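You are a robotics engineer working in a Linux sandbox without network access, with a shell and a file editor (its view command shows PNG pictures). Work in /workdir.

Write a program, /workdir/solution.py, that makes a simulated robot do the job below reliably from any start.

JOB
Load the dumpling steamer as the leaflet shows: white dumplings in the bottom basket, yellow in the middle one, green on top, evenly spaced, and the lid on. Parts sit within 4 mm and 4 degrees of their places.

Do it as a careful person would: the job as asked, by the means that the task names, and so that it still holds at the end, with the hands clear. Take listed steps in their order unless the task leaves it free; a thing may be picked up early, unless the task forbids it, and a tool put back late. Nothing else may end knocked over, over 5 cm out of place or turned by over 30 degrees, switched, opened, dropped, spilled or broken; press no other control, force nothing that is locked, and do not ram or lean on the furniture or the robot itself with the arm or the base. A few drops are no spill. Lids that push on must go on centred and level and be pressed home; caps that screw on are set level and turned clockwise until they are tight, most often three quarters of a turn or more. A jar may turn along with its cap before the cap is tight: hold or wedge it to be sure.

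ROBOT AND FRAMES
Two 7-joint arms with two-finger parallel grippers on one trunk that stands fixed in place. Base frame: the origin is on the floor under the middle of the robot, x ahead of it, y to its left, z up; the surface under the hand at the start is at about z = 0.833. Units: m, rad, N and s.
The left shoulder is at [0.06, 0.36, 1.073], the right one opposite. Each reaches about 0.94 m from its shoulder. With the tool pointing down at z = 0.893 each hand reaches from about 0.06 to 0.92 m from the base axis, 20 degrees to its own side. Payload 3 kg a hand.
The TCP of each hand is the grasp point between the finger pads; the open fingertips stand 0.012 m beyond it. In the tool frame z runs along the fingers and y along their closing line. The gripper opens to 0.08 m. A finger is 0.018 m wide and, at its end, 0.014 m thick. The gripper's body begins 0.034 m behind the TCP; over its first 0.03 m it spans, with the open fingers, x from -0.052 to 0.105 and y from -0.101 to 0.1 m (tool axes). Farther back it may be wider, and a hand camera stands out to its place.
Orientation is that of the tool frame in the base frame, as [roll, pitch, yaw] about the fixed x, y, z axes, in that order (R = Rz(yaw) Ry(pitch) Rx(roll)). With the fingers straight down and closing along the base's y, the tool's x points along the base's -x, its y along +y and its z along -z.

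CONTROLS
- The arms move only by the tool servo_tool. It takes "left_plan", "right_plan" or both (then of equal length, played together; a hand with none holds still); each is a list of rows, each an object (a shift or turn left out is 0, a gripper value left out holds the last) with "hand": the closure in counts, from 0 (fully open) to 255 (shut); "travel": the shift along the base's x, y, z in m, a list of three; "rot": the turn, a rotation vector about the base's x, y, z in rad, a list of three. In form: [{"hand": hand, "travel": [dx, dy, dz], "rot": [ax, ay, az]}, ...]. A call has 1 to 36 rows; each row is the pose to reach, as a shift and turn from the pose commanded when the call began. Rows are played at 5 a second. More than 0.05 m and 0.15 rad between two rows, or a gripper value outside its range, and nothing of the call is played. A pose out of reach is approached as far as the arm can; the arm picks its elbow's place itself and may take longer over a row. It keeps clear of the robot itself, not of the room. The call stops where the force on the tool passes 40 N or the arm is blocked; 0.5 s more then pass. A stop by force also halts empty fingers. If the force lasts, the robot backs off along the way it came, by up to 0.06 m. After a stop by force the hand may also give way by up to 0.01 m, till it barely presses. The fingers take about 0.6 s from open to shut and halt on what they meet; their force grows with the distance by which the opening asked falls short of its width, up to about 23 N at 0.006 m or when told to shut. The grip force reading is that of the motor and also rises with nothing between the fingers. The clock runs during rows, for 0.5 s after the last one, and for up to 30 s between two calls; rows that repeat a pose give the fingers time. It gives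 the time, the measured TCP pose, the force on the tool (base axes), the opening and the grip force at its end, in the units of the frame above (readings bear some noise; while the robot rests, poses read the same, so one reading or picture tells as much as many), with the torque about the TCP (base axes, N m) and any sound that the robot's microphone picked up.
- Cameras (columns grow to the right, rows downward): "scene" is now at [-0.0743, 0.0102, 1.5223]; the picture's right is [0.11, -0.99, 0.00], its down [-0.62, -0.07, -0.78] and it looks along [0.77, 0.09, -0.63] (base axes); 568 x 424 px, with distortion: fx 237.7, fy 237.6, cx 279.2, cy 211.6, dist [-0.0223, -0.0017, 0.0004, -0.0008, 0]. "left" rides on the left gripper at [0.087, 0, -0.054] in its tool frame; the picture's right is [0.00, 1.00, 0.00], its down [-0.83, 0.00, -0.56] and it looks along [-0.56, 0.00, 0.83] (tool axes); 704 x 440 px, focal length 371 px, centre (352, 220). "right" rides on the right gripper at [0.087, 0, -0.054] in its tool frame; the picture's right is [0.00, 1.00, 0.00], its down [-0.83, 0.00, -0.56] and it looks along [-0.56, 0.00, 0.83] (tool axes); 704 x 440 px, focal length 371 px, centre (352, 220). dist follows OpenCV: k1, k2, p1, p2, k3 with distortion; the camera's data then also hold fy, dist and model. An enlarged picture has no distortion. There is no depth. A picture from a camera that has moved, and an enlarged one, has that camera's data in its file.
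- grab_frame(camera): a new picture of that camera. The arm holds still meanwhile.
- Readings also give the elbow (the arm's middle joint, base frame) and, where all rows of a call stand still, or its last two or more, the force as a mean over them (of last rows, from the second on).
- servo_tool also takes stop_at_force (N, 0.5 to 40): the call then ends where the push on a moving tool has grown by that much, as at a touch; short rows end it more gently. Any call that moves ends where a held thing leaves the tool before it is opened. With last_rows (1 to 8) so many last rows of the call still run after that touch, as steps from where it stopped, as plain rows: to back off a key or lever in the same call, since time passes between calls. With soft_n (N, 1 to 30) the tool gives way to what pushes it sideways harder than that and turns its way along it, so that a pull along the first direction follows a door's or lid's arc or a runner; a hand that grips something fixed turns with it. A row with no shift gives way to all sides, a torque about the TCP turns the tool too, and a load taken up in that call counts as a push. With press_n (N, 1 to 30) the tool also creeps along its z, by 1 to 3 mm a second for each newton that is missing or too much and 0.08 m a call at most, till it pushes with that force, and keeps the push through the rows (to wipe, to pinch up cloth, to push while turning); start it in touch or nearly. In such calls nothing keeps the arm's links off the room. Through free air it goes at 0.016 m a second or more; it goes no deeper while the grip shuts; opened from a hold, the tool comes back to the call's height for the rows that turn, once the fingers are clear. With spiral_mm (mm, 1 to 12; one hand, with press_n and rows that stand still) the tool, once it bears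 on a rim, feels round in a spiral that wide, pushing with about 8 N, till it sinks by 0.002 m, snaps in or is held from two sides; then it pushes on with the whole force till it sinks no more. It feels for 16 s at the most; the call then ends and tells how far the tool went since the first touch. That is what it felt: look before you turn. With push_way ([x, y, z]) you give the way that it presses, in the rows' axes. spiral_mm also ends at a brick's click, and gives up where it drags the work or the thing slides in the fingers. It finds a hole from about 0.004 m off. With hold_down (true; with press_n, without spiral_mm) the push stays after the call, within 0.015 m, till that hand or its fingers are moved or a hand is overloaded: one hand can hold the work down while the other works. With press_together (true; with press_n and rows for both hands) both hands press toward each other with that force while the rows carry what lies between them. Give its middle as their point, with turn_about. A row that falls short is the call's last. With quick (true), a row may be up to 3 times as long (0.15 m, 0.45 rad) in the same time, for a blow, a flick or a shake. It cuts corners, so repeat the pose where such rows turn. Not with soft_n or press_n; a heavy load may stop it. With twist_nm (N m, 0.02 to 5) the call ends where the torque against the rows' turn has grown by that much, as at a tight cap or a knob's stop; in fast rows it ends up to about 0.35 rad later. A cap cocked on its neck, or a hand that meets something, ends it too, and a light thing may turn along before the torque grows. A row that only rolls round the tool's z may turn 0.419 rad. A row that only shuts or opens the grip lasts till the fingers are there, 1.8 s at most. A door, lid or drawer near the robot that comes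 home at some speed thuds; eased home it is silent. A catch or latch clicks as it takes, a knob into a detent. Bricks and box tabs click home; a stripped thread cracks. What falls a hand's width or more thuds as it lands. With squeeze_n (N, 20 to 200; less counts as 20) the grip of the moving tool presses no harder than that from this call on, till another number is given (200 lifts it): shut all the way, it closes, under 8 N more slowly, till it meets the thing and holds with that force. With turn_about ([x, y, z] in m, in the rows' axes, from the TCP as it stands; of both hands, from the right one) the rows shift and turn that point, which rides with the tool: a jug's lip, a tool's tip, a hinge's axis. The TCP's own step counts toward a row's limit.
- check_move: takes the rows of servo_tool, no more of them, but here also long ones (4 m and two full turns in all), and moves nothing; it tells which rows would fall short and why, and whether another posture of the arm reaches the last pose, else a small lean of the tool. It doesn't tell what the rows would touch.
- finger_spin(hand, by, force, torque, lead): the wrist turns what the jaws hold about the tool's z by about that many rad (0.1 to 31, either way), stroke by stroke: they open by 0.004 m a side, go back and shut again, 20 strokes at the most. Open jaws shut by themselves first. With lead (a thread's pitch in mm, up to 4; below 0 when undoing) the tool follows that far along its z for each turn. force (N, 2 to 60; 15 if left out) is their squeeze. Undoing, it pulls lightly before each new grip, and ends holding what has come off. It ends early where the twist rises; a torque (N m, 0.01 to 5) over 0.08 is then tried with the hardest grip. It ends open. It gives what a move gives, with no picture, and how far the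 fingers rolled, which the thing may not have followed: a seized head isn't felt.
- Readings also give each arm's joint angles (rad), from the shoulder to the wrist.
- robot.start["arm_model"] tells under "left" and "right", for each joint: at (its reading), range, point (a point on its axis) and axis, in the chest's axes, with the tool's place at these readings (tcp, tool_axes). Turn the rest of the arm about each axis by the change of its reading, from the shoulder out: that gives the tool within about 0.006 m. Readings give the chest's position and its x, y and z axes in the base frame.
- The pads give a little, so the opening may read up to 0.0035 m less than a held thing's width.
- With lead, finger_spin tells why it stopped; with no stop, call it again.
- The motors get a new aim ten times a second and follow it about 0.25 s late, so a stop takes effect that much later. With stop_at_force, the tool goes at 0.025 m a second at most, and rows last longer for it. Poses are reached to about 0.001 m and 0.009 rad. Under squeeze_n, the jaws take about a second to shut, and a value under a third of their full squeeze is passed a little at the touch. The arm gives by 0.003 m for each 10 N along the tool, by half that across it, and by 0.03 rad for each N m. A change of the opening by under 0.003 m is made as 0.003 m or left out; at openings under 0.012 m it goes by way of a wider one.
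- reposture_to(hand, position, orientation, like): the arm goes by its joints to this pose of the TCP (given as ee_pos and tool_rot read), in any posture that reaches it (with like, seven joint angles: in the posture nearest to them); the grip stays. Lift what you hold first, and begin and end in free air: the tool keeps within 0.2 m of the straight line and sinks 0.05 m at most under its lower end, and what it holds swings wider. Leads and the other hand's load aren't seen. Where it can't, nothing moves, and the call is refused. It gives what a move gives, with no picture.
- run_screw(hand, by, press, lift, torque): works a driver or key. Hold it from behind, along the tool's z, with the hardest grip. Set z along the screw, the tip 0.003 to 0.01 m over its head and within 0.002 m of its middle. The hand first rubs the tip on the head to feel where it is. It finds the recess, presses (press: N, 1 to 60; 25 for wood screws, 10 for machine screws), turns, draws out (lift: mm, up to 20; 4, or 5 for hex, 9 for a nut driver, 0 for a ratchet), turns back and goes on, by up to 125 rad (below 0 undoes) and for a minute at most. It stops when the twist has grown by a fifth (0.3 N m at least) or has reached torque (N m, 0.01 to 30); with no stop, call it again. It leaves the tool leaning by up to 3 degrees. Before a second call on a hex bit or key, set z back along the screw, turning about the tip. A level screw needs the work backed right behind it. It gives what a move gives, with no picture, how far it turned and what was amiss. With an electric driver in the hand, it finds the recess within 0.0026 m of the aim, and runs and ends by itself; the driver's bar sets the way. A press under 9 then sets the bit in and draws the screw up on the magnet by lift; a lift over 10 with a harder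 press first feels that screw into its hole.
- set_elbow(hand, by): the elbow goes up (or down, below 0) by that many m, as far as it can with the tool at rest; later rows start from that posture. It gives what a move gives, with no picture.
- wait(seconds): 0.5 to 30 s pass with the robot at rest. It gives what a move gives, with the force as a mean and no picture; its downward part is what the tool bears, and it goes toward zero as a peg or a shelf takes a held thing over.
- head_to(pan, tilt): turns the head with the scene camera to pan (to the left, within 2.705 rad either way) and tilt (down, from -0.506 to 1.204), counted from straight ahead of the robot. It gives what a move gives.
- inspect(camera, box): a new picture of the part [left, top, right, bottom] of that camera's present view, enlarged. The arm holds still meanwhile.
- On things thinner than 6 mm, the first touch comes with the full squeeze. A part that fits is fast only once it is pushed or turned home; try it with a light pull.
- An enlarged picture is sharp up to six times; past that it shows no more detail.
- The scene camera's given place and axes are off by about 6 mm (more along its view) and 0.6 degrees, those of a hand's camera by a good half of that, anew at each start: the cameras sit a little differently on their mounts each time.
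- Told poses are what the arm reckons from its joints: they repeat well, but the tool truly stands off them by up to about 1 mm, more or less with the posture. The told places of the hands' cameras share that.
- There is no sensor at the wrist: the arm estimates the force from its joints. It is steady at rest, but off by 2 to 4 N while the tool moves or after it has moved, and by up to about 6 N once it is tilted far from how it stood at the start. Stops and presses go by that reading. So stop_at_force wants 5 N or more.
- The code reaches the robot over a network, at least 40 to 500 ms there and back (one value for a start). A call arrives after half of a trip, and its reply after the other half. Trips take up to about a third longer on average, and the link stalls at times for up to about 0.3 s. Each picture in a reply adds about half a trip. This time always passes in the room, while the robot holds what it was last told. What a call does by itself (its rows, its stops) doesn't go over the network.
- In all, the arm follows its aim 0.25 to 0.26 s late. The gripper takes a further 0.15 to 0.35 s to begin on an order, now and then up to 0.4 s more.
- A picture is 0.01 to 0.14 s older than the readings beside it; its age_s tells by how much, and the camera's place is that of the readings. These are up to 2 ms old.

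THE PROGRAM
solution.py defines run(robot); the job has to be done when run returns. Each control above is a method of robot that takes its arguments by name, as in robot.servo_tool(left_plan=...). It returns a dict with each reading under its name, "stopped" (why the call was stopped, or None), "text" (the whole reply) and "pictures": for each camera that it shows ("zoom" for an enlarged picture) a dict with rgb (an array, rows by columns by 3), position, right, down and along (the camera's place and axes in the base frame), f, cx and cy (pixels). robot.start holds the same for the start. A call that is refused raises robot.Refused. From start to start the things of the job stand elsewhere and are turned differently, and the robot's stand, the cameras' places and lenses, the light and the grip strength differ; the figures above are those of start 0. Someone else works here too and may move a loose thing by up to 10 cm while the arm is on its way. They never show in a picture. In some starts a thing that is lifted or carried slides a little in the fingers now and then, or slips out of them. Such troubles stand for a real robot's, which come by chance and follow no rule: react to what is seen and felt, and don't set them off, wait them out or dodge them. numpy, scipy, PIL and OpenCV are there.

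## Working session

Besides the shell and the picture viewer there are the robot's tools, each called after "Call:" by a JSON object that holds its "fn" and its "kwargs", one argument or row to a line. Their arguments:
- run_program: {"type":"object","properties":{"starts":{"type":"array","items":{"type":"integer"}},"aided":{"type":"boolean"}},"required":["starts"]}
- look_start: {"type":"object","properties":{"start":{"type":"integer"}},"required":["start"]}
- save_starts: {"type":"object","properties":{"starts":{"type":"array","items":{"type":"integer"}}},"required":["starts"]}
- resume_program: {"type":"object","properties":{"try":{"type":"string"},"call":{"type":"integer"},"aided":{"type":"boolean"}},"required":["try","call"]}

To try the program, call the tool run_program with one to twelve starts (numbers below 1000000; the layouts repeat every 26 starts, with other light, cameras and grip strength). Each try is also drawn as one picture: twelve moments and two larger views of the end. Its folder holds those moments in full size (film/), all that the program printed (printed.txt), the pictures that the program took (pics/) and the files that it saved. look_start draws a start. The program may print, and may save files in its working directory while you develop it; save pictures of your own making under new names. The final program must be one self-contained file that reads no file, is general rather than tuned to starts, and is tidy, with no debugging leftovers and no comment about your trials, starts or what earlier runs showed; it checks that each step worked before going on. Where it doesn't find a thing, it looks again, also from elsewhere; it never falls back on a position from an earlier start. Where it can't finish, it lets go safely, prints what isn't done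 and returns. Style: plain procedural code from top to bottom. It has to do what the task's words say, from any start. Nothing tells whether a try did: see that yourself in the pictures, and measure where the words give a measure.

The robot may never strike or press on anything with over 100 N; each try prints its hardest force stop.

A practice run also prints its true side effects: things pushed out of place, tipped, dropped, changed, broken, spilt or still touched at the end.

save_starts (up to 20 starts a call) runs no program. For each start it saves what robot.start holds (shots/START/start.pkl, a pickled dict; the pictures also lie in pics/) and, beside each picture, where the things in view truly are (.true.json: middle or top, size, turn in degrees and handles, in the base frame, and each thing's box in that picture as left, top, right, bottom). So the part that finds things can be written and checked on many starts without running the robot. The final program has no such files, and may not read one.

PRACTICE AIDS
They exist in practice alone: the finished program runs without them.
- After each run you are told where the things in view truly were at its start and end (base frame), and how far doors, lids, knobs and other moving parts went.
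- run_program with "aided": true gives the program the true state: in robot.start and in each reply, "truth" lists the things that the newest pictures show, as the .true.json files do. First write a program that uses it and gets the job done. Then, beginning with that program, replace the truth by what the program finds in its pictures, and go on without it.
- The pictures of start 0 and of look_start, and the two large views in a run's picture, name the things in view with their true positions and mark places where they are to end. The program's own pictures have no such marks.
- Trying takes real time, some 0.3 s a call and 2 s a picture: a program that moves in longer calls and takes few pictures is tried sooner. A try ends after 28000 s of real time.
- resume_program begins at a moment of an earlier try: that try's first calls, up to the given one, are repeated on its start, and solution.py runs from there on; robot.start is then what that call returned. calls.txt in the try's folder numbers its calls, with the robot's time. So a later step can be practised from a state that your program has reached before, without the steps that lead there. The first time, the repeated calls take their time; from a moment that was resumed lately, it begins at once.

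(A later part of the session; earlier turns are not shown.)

```bash
cd /workdir && cp dev/src_v7.py solution.py && cmp dev/src.py dev/src_v7.py && wc -l solution.py && grep "DROPPED\|LANDED" runs/040_*/log.txt | cut -c1-260
```

```text
1287 solution.py
runs/040_start1/log.txt: 57  129.7       DROPPED basket [0.7251 0.1192 0.9975]
runs/040_start1/log.txt: 62  137.9   LANDED [('bas', [0.727, 0.052, 0.931], 0), ('bas', [0.84, 0.18, 0.861], 0), ('bas', [0.752, 0.333, 0.861], 0)]
runs/040_start11/log.txt: 57  107.7       DROPPED basket [0.7216 0.1703 0.9699]
runs/040_start11/log.txt: 62  112.8   LANDED [('bas', [0.674, 0.137, 0.861], 0), ('bas', [0.84, 0.13, 0.861], 0), ('bas', [0.789, 0.281, 0.861], 0)]
runs/040_start11/log.txt:126  238.8       DROPPED basket [0.764  0.1195 1.0451]
runs/040_start11/log.txt:131  244.8   LANDED [('bas', [0.76, -0.036, 0.924], 0), ('bas', [0.815, 0.107, 0.861], 0), ('bas', [0.789, 0.281, 0.861], 0)]
runs/040_start11/log.txt:191  345.9       DROPPED basket [0.757  0.1343 1.0956]
runs/040_start11/log.txt:196  354.1   LANDED [('bas', [0.76, -0.038, 0.924], 0), ('bas', [0.76, -0.039, 0.973], 0), ('bas', [0.782, 0.066, 0.905], 90)]
runs/040_start19/log.txt: 76  166.0       DROPPED basket [0.741  0.2527 0.935 ]
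runs/040_start19/log.txt: 81  172.1   LANDED [('bas', [0.68, 0.258, 0.861], 0), ('bas', [0.89, 0.28, 0.861], 0), ('bas', [0.804, 0.434, 0.861], 0)]
runs/040_start19/log.txt:140  299.9       DROPPED basket [0.8218 0.2864 0.922 ]
runs/040_start19/log.txt:144  304.6   LANDED [('bas', [0.81, 0.115, 0.924], 0), ('bas', [0.884, 0.28, 0.861], 0), ('bas', [0.804, 0.434, 0.861], 0)]
runs/040_start19/log.txt:222  463.0       DROPPED basket [0.8019 0.3461 1.0959]
runs/040_start19/log.txt:227  472.0   LANDED [('bas', [0.81, 0.115, 0.924], 0), ('bas', [0.81, 0.116, 0.973], 0), ('bas', [0.809, 0.29, 0.861], 0)]
runs/040_start19/log.txt:287  602.8       DROPPED lid [ 0.9346 -0.1298  1.0916]
runs/040_start19/log.txt:292  612.1   LANDED [('lid', [0.94, -0.126, 0.854], 0)]
runs/040_start2/log.txt: 57  113.4       DROPPED basket [0.6607 0.0964 0.9972]
runs/040_start2/log.txt: 62  120.1   LANDED [('bas', [0.693, 0.133, 0.892], 35), ('bas', [0.841, 0.181, 0.861], 0), ('bas', [0.752, 0.333, 0.861], 0)]
runs/040_start2/log.txt:147  280.4       DROPPED basket [0.7565 0.1282 1.0478]
runs/040_start2/log.txt:152  286.9   LANDED [('bas', [0.759, 0.013, 0.924], 0), ('bas', [0.834, 0.155, 0.861], 0), ('bas', [0.752, 0.333, 0.861], 0)]
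runs/040_start2/log.txt:213  402.1       DROPPED basket [0.7728 0.2369 1.0958]
runs/040_start2/log.txt:218  410.0   LANDED [('bas', [0.759, 0.013, 0.924], 0), ('bas', [0.76, 0.014, 0.973], 0), ('bas', [0.756, 0.172, 0.861], 0)]
runs/040_start2/log.txt:278  527.1       DROPPED lid [ 0.8838 -0.2125  1.1434]
runs/040_start2/log.txt:283  535.0   LANDED [('lid', [0.888, -0.213, 0.854], 0)]
runs/040_start24/log.txt: 58  117.0       DROPPED basket [0.6442 0.1109 0.9965]
runs/040_start24/log.txt: 63  123.2   LANDED [('bas', [0.679, 0.092, 0.861], 0), ('bas', [0.843, 0.131, 0.861], 0), ('bas', [0.749, 0.287, 0.861], 0)]
runs/040_start24/log.txt:125  237.4       DROPPED basket [0.7637 0.1141 1.0451]
runs/040_start24/log.txt:130  243.9   LANDED [('bas', [0.76, -0.034, 0.924], 0), ('bas', [0.818, 0.099, 0.861], 0), ('bas', [0.749, 0.287, 0.861], 0)]
runs/040_start24/log.txt:192  360.9       DROPPED basket [0.7521 0.2931 1.0957]
runs/040_start24/log.txt:197  368.2   LANDED [('bas', [0.76, -0.034, 0.924], 0), ('bas', [0.758, -0.035, 0.973], 0), ('bas', [0.752, 0.232, 0.861], 0)]
runs/040_start24/log.txt:258  485.8       DROPPED lid [ 0.937  -0.3202  1.0198]
runs/040_start24/log.txt:263  491.8   LANDED [('lid', [0.942, -0.322, 0.854], 0)]
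runs/040_start5/log.txt: 56  119.2       DROPPED basket [0.7219 0.3687 0.9976]
runs/040_start5/log.txt: 61  125.7   LANDED [('bas', [0.676, 0.339, 0.861], 0), ('bas', [0.84, 0.33, 0.861], 0), ('bas', [0.801, 0.49, 0.861], 0)]
runs/040_start5/log.txt:194  397.8       DROPPED basket [0.7735 0.3114 0.9788]
runs/040_start5/log.txt:199  404.9   LANDED [('bas', [0.759, 0.165, 0.924], 0), ('bas', [0.829, 0.326, 0.861], 0), ('bas', [0.801, 0.49, 0.861], 0)]
runs/040_start5/log.txt:259  530.4       DROPPED basket [0.7939 0.5188 1.0948]
runs/040_start5/log.txt:264  538.2   LANDED [('bas', [0.759, 0.165, 0.924], 0), ('bas', [0.759, 0.165, 0.973], 0), ('bas', [0.772, 0.477, 0.861], 0)]
runs/040_start5/log.txt:324  667.2       DROPPED lid [0.8242 0.0363 1.1432]
runs/040_start5/log.txt:329  676.4   LANDED [('lid', [0.838, 0.027, 0.855], 0)]
runs/040_start6/log.txt: 57  120.7       DROPPED basket [0.7501 0.0779 0.9977]
runs/040_start6/log.txt: 62  128.0   LANDED [('bas', [0.655, 0.067, 0.861], 0), ('bas', [0.867, 0.13, 0.861], 0), ('bas', [0.759, 0.282, 0.861], 0)]
runs/040_start6/log.txt:120  238.6       DROPPED basket [0.8074 0.1642 0.931 ]
runs/040_start6/log.txt:125  243.8   LANDED [('bas', [0.762, -0.035, 0.924], 0), ('bas', [0.861, 0.134, 0.861], 0), ('bas', [0.759, 0.282, 0.861], 0)]
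runs/040_start6/log.txt:185  363.0       DROPPED basket [0.756  0.2086 1.0947]
runs/040_start6/log.txt:190  371.2   LANDED [('bas', [0.762, -0.035, 0.924], 0), ('bas', [0.761, -0.036, 0.973], 0), ('bas', [0.76, 0.182, 0.861], 0)]
runs/040_start6/log.txt:251  492.0       DROPPED lid [ 0.9708 -0.2927  0.9723]
runs/040_start6/log.txt:256  497.8   LANDED [('lid', [0.978, -0.293, 0.854], 0)]
runs/040_start9/log.txt: 89  177.6       DROPPED basket [0.7599 0.1344 1.0455]
runs/040_start9/log.txt: 94  186.8   LANDED [('bas', [0.76, 0.062, 0.924], 0), ('bas', [0.828, 0.165, 0.907], 69), ('bas', [0.742, 0.423, 0.861], 0)]
```

```bash
cd /workdir && sed -n 1,440p dev/src_v7.py
```

```text
"""Loads the dumpling steamer as its leaflet shows.

On the pot go, in this order: a basket, three white dumplings, a basket, three yellow ones, a basket,
three green ones, and the lid. The hand cameras find each thing by fitting its known shape to the edges
in the picture. Each step is looked at afterwards and done again if it is not right.

A thing is a dict with its kind, centre and axis. The centre is the middle of the top rim of a pot,
basket or lid, and the middle of the widest ring (the waist) of a dumpling. Units: m, rad, N.
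"""
import cv2
import numpy as np
from scipy.ndimage import gaussian_filter1d, maximum_filter
from scipy.optimize import least_squares, linear_sum_assignment
from scipy.spatial.transform import Rotation

UP = np.array([0.0, 0.0, 1.0])
TABLE = 0.833
NORMALS = np.array([(np.cos(angle), np.sin(angle)) for angle in np.radians(np.arange(0, 360, 6))])

# The leaflet: its steps, and the dumplings' places, counted from the pot's handles.
STEPS = (('bottom basket', 'basket'), ('white dumplings', 'white'), ('middle basket', 'basket'),
         ('yellow dumplings', 'yellow'), ('top basket', 'basket'), ('green dumplings', 'green'), ('lid', 'lid'))
COLOURS = ('white', 'yellow', 'green')
PLACE_ANGLES = np.radians([90, 210, 330])
PLACE_RADIUS = 0.034

# The parts. Outlines are lists of (radius, height over the centre).
HEIGHT = {'pot': 0.070, 'basket': 0.056, 'lid': 0.025}
RIM = {'pot': [(0.0663, 0.0), (0.0718, 0.0)],
       'basket': [(0.0664, 0.0), (0.0722, -0.0003)],
       'lid': [(0.0665, 0.0), (0.0721, -0.0028)]}
LOWER_EDGE = [(0.0722, -0.0487)]
FOOT = 0.007                            # how far a part sinks into the rim below
FLOOR = 0.045                           # a basket's slats, below its rim
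KNOB = 0.012                            # the lid's knob, above its rim
GRAIN_FOLD = {'basket': 2, 'lid': 4}    # how often in a full turn the slats or the weave look the same
DUMPLING = [(0.015, -0.009), (0.0178, -0.0068), (0.0191, 0.0), (0.0186, 0.004), (0.0162, 0.0098),
            (0.01, 0.0152), (0.005, 0.019)]
WAIST = 0.009                           # the height of a standing dumpling's centre
LYING_WAIST = 0.018                     # and of a toppled one's
LYING_TILTS = np.radians([87, 140, 179])
BOARD_HALF = 0.095
BOARD_THICKNESS = 0.008

# The robot. Points on the hand are in the tool frame.
SIDE = {'left': 1, 'right': -1}
SHOULDER = {'left': np.array([0.06, 0.36, 1.073]), 'right': np.array([0.06, -0.36, 1.073])}
FARTHEST = 1.05                         # what is farther from both shoulders is no part of the job
ARM_LENGTH = 0.713                      # shoulder to wrist, nearly stretched
HAND_LENGTH = 0.2073                    # wrist to TCP
WRIST_OFFSET = 0.088
PAD_CORNER = np.array([0.0072, 0.0105, -0.0038])
CAMERA = np.array([0.0866, 0.0, -0.0536])
CAMERA_TILT = 0.597
PARK_JOINTS = [-0.5, -0.35, 0.0, 2.2, 0.0, 1.3, -0.55]

# The grips that the planner chooses from; a depth is how far beyond the TCP the pads meet the waist.
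OPEN = {'dumpling': 0.046, 'release': 0.041, 'touch': 0.0376, 'basket': 0.030, 'lid': 0.042}
SLIDE = 0.024                           # how far a part can slide down in the fingers and still be held
HOVER = 0.002                           # how far above its seat a part is let go
YAWS = np.radians(np.arange(-180, 180, 5))
TILTS = np.radians([-44, -36, -29, -24, -20, -17, -14, -11, -8, -4, 0, 4, 8, 11, 14, 17, 22, 28])
DEPTHS = np.array([0.006, 0.0075, 0.009, 0.0105])
RIGHTING_TILTS = np.radians(np.arange(-56, 36, 7))


# ---------------------------------------------------------------- geometry

def turn(vector):
    """Rotation matrices from rotation vectors."""
    vector = np.asarray(vector, float)
    return Rotation.from_rotvec(vector.reshape(-1, 3)).as_matrix().reshape(vector.shape + (3,))


def length(vector):
    return np.linalg.norm(vector, axis=-1)


def wrap(angle, period=2 * np.pi):
    return (angle + period / 2) % period - period / 2


def spokes(angles):
    """Level unit vectors in these directions."""
    return np.stack([np.cos(angles), np.sin(angles), 0 * angles], -1)


def circle(count):
    return spokes(np.linspace(0, 2 * np.pi, count, endpoint=False))


def leaning(axis):
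    """The rotation that takes the vertical to axis by the shortest way."""
    hinge = np.cross(UP, axis)
    size = length(hinge)[..., None] + 1e-9
    return turn(hinge / size * np.arctan2(size, axis[..., 2:]))


def tool(yaw, tilt=0.0):
    """Fingers down, the camera looking towards yaw; a positive tilt points the fingers that way too."""
    return turn(np.multiply.outer(yaw, UP)) @ turn(np.multiply.outer(np.pi - tilt, [0, 1, 0]))


def apart(a, b):
    """The level distance between points."""
    return length((a - b)[..., :2])


# ---------------------------------------------------------------- pictures

def make_view(picture, mount):
    """A picture with its camera's corrected place and the slopes of its brightness and colour."""
    axes = np.column_stack([picture['right'], picture['down'], picture['along']])
    rgb = picture['rgb'].astype(np.float32)
    smooth = cv2.GaussianBlur(rgb, (0, 0), 0.8)
    log = np.log(smooth + 12)
    neutral = (smooth.max(-1) < 245) & (smooth.min(-1) > 70) & (np.ptp(log, axis=-1) < 0.3)
    detail = smooth @ np.float32([[0.58, 2, 1], [0.58, 0, -2], [0.58, -2, 1]])
    detail[..., 1:] = cv2.GaussianBlur(detail[..., 1:], (0, 0), 0.8)
    detail -= 0.7 * cv2.GaussianBlur(detail, (0, 0), 3.5)
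    level = 8 * (cv2.GaussianBlur(rgb.mean(-1), (0, 0), 10)[..., None] + 12)
    return {'eye': picture['position'] + axes @ mount[:3], 'axes': axes @ turn(mount[3:]), 'f': picture['f'],
            'middle': np.array([picture['cx'], picture['cy']]) - 0.5, 'rgb': rgb,
            'log': log - np.median(log[neutral] if neutral.any() else log[-1], 0),
            'du': cv2.Sobel(detail, cv2.CV_32F, 1, 0) / level, 'dv': cv2.Sobel(detail, cv2.CV_32F, 0, 1) / level}


def project(view, points):
    local = (points - view['eye']) @ view['axes']
    return view['middle'] + view['f'] * local[..., :2] / np.maximum(local[..., 2:], 1e-3)


def on_plane(view, pixels, point, normal=UP):
    """Where the rays through some pixels meet a plane."""
    flat = (pixels - view['middle']) / view['f']
    ray = np.concatenate([flat, np.ones_like(flat[..., :1])], -1) @ view['axes'].T
    return view['eye'] + ray * (((point - view['eye']) @ normal) / (ray @ normal))[..., None]


def sample(image, pixels):
    pixels = pixels.astype(np.float32)
    return cv2.remap(image, pixels[..., 0], pixels[..., 1], cv2.INTER_LINEAR, borderMode=cv2.BORDER_REPLICATE)


def in_picture(view, pixels, margin=2):
    return np.all((pixels > margin) & (pixels < np.array(view['rgb'].shape[1::-1]) - 1 - margin), -1)


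def level_grid(centre, half, step):
    ticks = np.arange(-round(half / step), round(half / step) + 1) * step
    return centre + np.stack(np.meshgrid(ticks, ticks, [0.0], indexing='ij'), -1)[:, :, 0]


def edge_directions(view, grid, faint=0.03):
    """The edge direction at each point of a level grid, as exp(2i angle), fading where the edge is faint."""
    pixels = project(view, grid)
    flat = cv2.GaussianBlur(sample(view['log'], pixels), (0, 0), 0.7)
    slope = (cv2.Sobel(flat, cv2.CV_32F, 0, 1) + 1j * cv2.Sobel(flat, cv2.CV_32F, 1, 0)) / 8
    return (slope ** 2).sum(-1) / ((abs(slope) ** 2).sum(-1) + faint ** 2) * in_picture(view, pixels)


def slope(view, pixels, ways):
    """How fast brightness and colour change at these pixels, in these directions."""
    change = sample(view['du'], pixels) * ways[..., :1] + sample(view['dv'], pixels) * ways[..., 1:]
    return length(change) * in_picture(view, pixels)


def edge_strength(view, points, tangents):
    """How strong an edge runs through each of some points, along its tangent."""
    pixels = project(view, points)
    along = project(view, points + 1e-4 * tangents) - pixels
    return slope(view, pixels, along[..., ::-1] * [1, -1] / (length(along)[..., None] + 1e-12))


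def peaks(grid, score, least, spacing):
    chosen = (score == maximum_filter(score, spacing)) & (score > least)
    return grid[chosen][np.argsort(-score[chosen])]


def colour_values(view, points):
    """The logarithms of red, green and blue at some points, leaving out the overexposed ones as far as possible."""
    pixels = project(view, points).reshape(1, -1, 2)
    rgb = sample(view['rgb'], pixels)[0]
    sound = (rgb.max(-1) < 248) | (rgb.sum(-1) <= np.quantile(rgb.sum(-1), 0.2))
    return np.median(sample(view['log'], pixels)[0][sound], 0)


def colour_of(view, points):
    """Green, yellow, bamboo, white or grey."""
    r, g, b = colour_values(view, points)
    if r - g < -0.1 and g - b > 0.25:
        return 'green'
    if (g - b) - 1.3 * (r - g) > 0.29 and g > -0.6:
        return 'yellow'
    if r - b > 0.3:
        return 'bamboo'
    return 'white' if g > 0.25 or (g > -0.35 and r - b > 0.05) else 'grey'


def find_mount(view, position, rotation, opening):
    """How the camera is shifted and rolled on its mount, from the seams between pads and fingers; or None."""
    run = np.linspace(0.0015, 0.013, 14)[:, None]
    seams = PAD_CORNER + [0, opening / 2, 0] + np.array([run * [0, 0, 1], run * [-1, 0, 0]])
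    seams = position + np.concatenate([seams, seams * [1, -1, 1]]) @ rotation.T
    local = (seams - view['eye']) @ view['axes']
    along = project(view, seams[:, -1]) - project(view, seams[:, 0])
    outward = along[:, ::-1] * [1, -1] / length(along)[:, None]
    outward = np.repeat(outward * np.sign(outward[:, :1] * local[:, :1, 0]), len(run), 0)
    mount = np.zeros(6)
    for spacing, count, blur in ((0.0012, 14, 3.0), (0.0004, 5, 1.5), (0.0001, 5, 1.0)):
        ticks = np.arange(-count, count + 1) * spacing
        rolls = [0] if count > 5 else np.arange(-3, 4) * spacing * 8
        trials = mount + np.stack(np.meshgrid(ticks, ticks, ticks, [0], [0], rolls), -1).reshape(-1, 6)
        moved = (local.reshape(-1, 3) - trials[:, None, :3]) @ turn(trials[:, 3:])
        pixels = view['middle'] + view['f'] * moved[..., :2] / moved[..., 2:]
        grey = cv2.GaussianBlur(view['rgb'].mean(-1) / 255, (0, 0), blur)
        step = sample(grey, pixels + blur * outward) - sample(grey, pixels - blur * outward)
        contrast = np.sqrt(step.clip(0).reshape(len(trials), 4, -1).mean(-1)).mean(-1)
        mount = trials[contrast.argmax()]
    return mount if contrast.max() > 0.3 else None


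# ---------------------------------------------------------------- pot, baskets, lid and board in a picture

def fit_ring(view, kind, centre, slack, held=False):
    """Fits a rim to the edges near it. slack: how far (x, y, z, lean about x, lean about y) may be off."""
    start = pose = np.r_[centre, 0.0, 0.0]
    groups, count = [RIM[kind]] + [LOWER_EDGE] * (held and kind == 'basket'), 300 if held else 120
    for width in (0.004, 0.0025, 0.0015):
        frame = turn(np.r_[pose[3:], 0])
        out, axis = circle(count) @ frame.T, frame[:, 2]
        shifts = np.linspace(-width, width, 61)
        seen = []
        for group in groups:
            edges = [pose[:3] + height * axis + out[:, None] * (radius + shifts)[:, None] for radius, height in group]
            power = np.mean([np.sqrt(edge_strength(view, edge, np.cross(axis, out)[:, None])) for edge in edges], 0)
            best = power.argmax(1)
            good = (best > 0) & (best < len(shifts) - 1) & (power.max(1) > 0.11)
            if group is LOWER_EDGE:
                good &= out @ (view['eye'] - pose[:3]) > 0.078
            seen.append([project(view, edge[good, best[good]]) for edge in edges])
        if len(seen[0][0]) < 15:
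            return {'kind': kind, 'centre': centre, 'axis': UP, 'support': 0.0}

        def misses(trial):
            axis = turn(np.r_[trial[3:], 0])[:, 2]
            gaps = []
            for group, pixels in zip(groups, seen):
                middles = [trial[:3] + height * axis for _, height in group]
                gaps.append(np.mean([length(on_plane(view, p, m, axis) - m) - radius
                                     for p, m, (radius, _) in zip(pixels, middles, group)], 0))
            gaps = np.concatenate(gaps) / 0.0005
            return np.r_[gaps / np.sqrt(1 + gaps ** 2), (trial - start) / slack]
        fit = least_squares(misses, pose, x_scale=0.001, max_nfev=30)
        pose = fit.x
    return {'kind': kind, 'centre': pose[:3], 'axis': turn(np.r_[pose[3:], 0])[:, 2],
            'support': np.sum(abs(fit.fun[:-5]) < 0.77) / count}


def plainness(view, ring):
    """How plainly all the edges of a held ring show where a fit has put them: 0 to 1."""
    out, product = circle(300) @ leaning(ring['axis']).T, 1.0
    for radius, height in RIM[ring['kind']] + LOWER_EDGE * (ring['kind'] == 'basket'):
        points = ring['centre'] + radius * out + height * ring['axis']
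        power = edge_strength(view, points[None], np.cross(ring['axis'], out))[0] ** 2
        seen = (power > 0) & ((height > -0.02) | (out @ (view['eye'] - ring['centre']) > 0.078))
        product *= np.sum((power / (power + 0.04 ** 2))[seen]) / (seen.sum() + 1)
    return product


def find_grain(view, kind, centre):
    """The direction of a basket's slats or a lid's weave, and how plain it is."""
    basket = kind == 'basket'
    grid = level_grid(centre - basket * FLOOR * UP, 0.06, 0.0006)
    radius = apart(grid, centre)
    through = apart(on_plane(view, project(view, grid), centre), centre)
    seen = (radius < 0.054) & (through < 0.06) & (basket | (radius > 0.025))
    edges = edge_directions(view, grid, 0.02)[seen]
    votes = -edges if basket else edges ** 2
    angles = np.angle(votes.sum()) / GRAIN_FOLD[kind] + np.linspace(-0.1, 0.1, 51)
    weights = (-edges * np.exp(-2j * angles[25])).real
    rows = ((grid[seen] - centre) @ spokes(angles + np.pi / 2).T / 0.0002 + 300).astype(int)
    weights = weights - weights.sum() / (len(weights) + 1)
    sharpness = [np.sum(gaussian_filter1d(np.bincount(row, weights, 600), 2.5) ** 2) for row in rows.T]
    return angles[np.argmax(sharpness)], abs(votes.sum()) / (abs(votes).sum() + 50)


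def kind_of_ring(view, centre):
    """Tells the steel pot from bamboo by its colour, and a basket from the lid by its slats."""
    if colour_of(view, centre + 0.055 * circle(40)) in ('white', 'grey'):
        return 'pot'
    return 'basket' if find_grain(view, 'basket', centre)[1] > 0.36 else 'lid'


def find_rings(view, kind, centre, half, lean=1e-4):
    """All rims at about the height of centre and within half of it, the plainest first."""
    step = 0.0015
    grid = level_grid(centre, half + 0.075, step)
    edges = edge_directions(view, grid)
    spot = level_grid(np.zeros(3), 0.075, step) @ [1, 1j, 0]
    band = np.exp(2j * np.angle(spot)) * (abs(abs(spot) - 0.069) < 0.0045)
    score = sum(cv2.filter2D(part(edges), -1, part(band), borderType=cv2.BORDER_CONSTANT)
                for part in (np.real, np.imag)) / abs(band).sum()
    rings = []
    for guess in peaks(grid, score * (abs(grid - centre).max(-1) < half), 0.3, 15)[:8]:
        ring = fit_ring(view, kind, guess, [0.02, 0.02, 0.005, lean, lean])
        if ring['support'] > 0.4 and abs(ring['centre'][2] - centre[2]) < 0.009:
            rings.append({**ring, 'grain': find_grain(view, kind, ring['centre'])[0] if kind in GRAIN_FOLD else None})
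    return sorted(rings, key=lambda ring: -ring['support'])


def find_handles(view, pot):
    """The direction of the pot's handles."""
    corners = np.array([(0.073, 0.0203), (0.087, 0.0185), (0.0915, 0.013), (0.0915, -0.013), (0.087, -0.0185),
                        (0.073, -0.0203)]) @ [1, 1j]
    along = np.repeat(np.diff(corners)[::2], 10)
    wire = np.repeat(corners[::2], 10) + along * np.tile(np.linspace(0, 1, 10), 3)
    wire = wire + 1j * along / abs(along) * np.linspace(-0.003, 0.003, 7)[:, None]
    angles = np.radians(np.arange(-90, 270, 0.25))
    points, tangents = [np.exp(1j * angles)[:, None] * flat.ravel() for flat in (wire, along + 0 * wire)]
    power = edge_strength(view, pot['centre'] + np.dstack([points.real, points.imag, 0 * points.real - 0.019]),
                          np.dstack([tangents.real, tangents.imag, 0 * tangents.real]) / abs(tangents)[..., None])
    score = (power / (power + 0.04)).mean(1).reshape(2, -1).sum(0)
    return angles[score.argmax()]


def find_board(view, near):
    """The square board within 0.15 m of a point, as its centre and direction; or None."""
    step = 0.002
    grid = level_grid(np.r_[near[:2], TABLE + BOARD_THICKNESS], 0.3, step)
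    edges = edge_directions(view, grid)
    spot = level_grid(np.zeros(3), 0.15, step) @ [1, 1j, 0]
    best, board = 0.6, None
    for angle in np.radians(np.arange(0, 90, 1.5)):
        local = spot * np.exp(-1j * angle)
        inside = BOARD_HALF - np.maximum(abs(local.real), abs(local.imag))
        sides = np.sign(abs(local.real) - abs(local.imag)) * (abs(inside) < 0.003)
        score = cv2.filter2D((edges * np.exp(-2j * angle)).real, -1, sides / abs(sides).sum(),
                             borderType=cv2.BORDER_CONSTANT) * (apart(grid, near) < 0.15)
        if score.max() > best:
            best, board = score.max(), {'centre': grid.reshape(-1, 3)[score.argmax()], 'angle': angle}
    return board


# ---------------------------------------------------------------- dumplings in a picture

def dumpling_body(axis):
    return np.concatenate([radius * circle(60) + height * UP for radius, height in DUMPLING]) @ leaning(axis).T


def outline_of(view, points):
    """The outermost of some points in each of 60 directions of the picture."""
    return points[(project(view, points) @ NORMALS.T).argmax(0)]


def agreement(view, outlines):
    """How plainly the picture's edges run along each of some outlines: about 0 by chance, 1 at best."""
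    pixels = project(view, outlines)
    across, along = (slope(view, pixels, way) ** 2 for way in (NORMALS, np.roll(NORMALS, 15, 0)))
    return np.mean((across - along) / (across + along + 0.016 ** 2), 1)


def fit_outline(views, centre, axis, slack):
    """Fits a dumpling's outline to the edges in one or more views; gives its centre and the first view's agreement."""
    start, body = centre, dumpling_body(axis)
    for width in (0.004, 0.002, 0.0012):
        seen = []
        for view in views:
            scale = view['f'] / ((centre - view['eye']) @ view['axes'][:, 2])
            outline = outline_of(view, centre + body) - centre
            shifts = np.linspace(-1, 1, 41) * max(width * scale, 2)
            pixels = project(view, centre + outline)[:, None] + NORMALS[:, None] * shifts[:, None]
            power = slope(view, pixels, NORMALS[:, None])
            best = power.argmax(1)
            good = (best > 0) & (best < len(shifts) - 1) & (power.max(1) > 0.012)
            seen.append((view, outline[good], pixels[good, best[good]], NORMALS[good] / scale))

        def misses(trial):
            gaps = np.concatenate([((project(view, trial + outline) - pixels) * normal).sum(1)
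                                   for view, outline, pixels, normal in seen]) / 0.0006
            return np.r_[gaps / np.sqrt(1 + gaps ** 2), (trial - start) / slack]
        centre = least_squares(misses, centre, x_scale=0.001, max_nfev=30).x
    return centre, agreement(views[0], outline_of(views[0], centre + body)[None])[0]


def find_crown(view, middle):
    """The axis round which the picture looks most like a flat crown with pleats that run away from it."""
    best = (view['eye'] - middle) / length(view['eye'] - middle)
    for spacing, half in ((0.06, 1.32), (0.015, 0.06)):
        leans = level_grid(np.zeros(3), half, spacing).reshape(-1, 3)
        axes = turn(leans[length(leans) < 1.35])[:, :, 2] @ leaning(best).T
        out = circle(36) @ leaning(axes).transpose(0, 2, 1)
        round_about, downhill = np.cross(axes[:, None], out), out - 0.6 * axes[:, None]

        def edges(radius, height, tangents):
            power = edge_strength(view, middle + radius * out + height * axes[:, None], tangents)
            return (power / (power + 0.02)).mean(1)
        score = np.maximum(edges(0.005, 0.0162, round_about), edges(0.0055, 0.0156, round_about))
        score -= (edges(0.0025, 0.0165, round_about) + edges(0.0025, 0.0165, out)) / 2
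        for radius, height in ((0.008, 0.013), (0.0105, 0.0115)):
            score += (edges(radius, height, downhill) - edges(radius, height, round_about)) / 2
        best = axes[score.argmax()]
    return best, score.max()


def find_lie(views, near, floor):
    """Whether a dumpling stands or has toppled, by its outline in views from several sides: agreement, centre, axis."""
    shifts, fits = level_grid(np.zeros(3), 0.0091, 0.0007), []
    for axis in [UP] + [np.sin(tilt) * way + np.cos(tilt) * UP for tilt in LYING_TILTS for way in circle(48)]:
        centre = on_plane(views[0], project(views[0], near), (floor + (WAIST if axis is UP else LYING_WAIST)) * UP)
        body, score = centre + dumpling_body(axis), 0
        for view in views:
            fit = agreement(view, outline_of(view, body) + shifts.reshape(-1, 1, 3)).reshape(shifts.shape[:2])
            score += (0.9 * maximum_filter(fit, 3) + 0.1 * fit) / len(views)
        fits.append((score.max(), centre + shifts.reshape(-1, 3)[score.argmax()], axis))
    return max(fits, key=lambda fit: fit[0])


def dumpling_colour(view, centre):
    disc = level_grid(np.zeros(3), 0.014, 0.002)
    return colour_of(view, centre + disc[length(disc) < 0.0145] @ view['axes'].T)


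def find_dumplings(view, centre, half, height_slack=0.006, least=0.5):
    """All dumplings whose waist is at about the height of centre and within half of it."""
    step = 0.0015 if half > 0.2 else 0.001
    grid = level_grid(centre + 0.003 * UP, half + 0.03, step)
    edges = edge_directions(view, grid)
    edges = cv2.GaussianBlur(np.dstack([edges.real, edges.imag]), (0, 0), 0.0007 / step)
    away = (grid - view['eye']) @ [1, 1j, 0] / (view['eye'][2] - centre[2])
    long, wide = np.hypot(0.0185, 0.0135 * abs(away)) / step, 0.0185 / step
    away /= abs(away) + 1e-9
    index = np.tensordot([1, 1j], np.indices(away.shape), 1)
    score = 0
    for cos, sin, _ in circle(24):
        spot = index + away * (long * cos + 1j * wide * sin)
        normal = away * (cos / long + 1j * sin / wide)
        score += (sample(edges, np.dstack([spot.imag, spot.real])) @ [1, 1j] * (abs(normal) / normal) ** 2).real / 24
    dumplings = []
    for guess in peaks(grid, score * in_picture(view, project(view, grid), 12), least, int(0.03 / step)):
```

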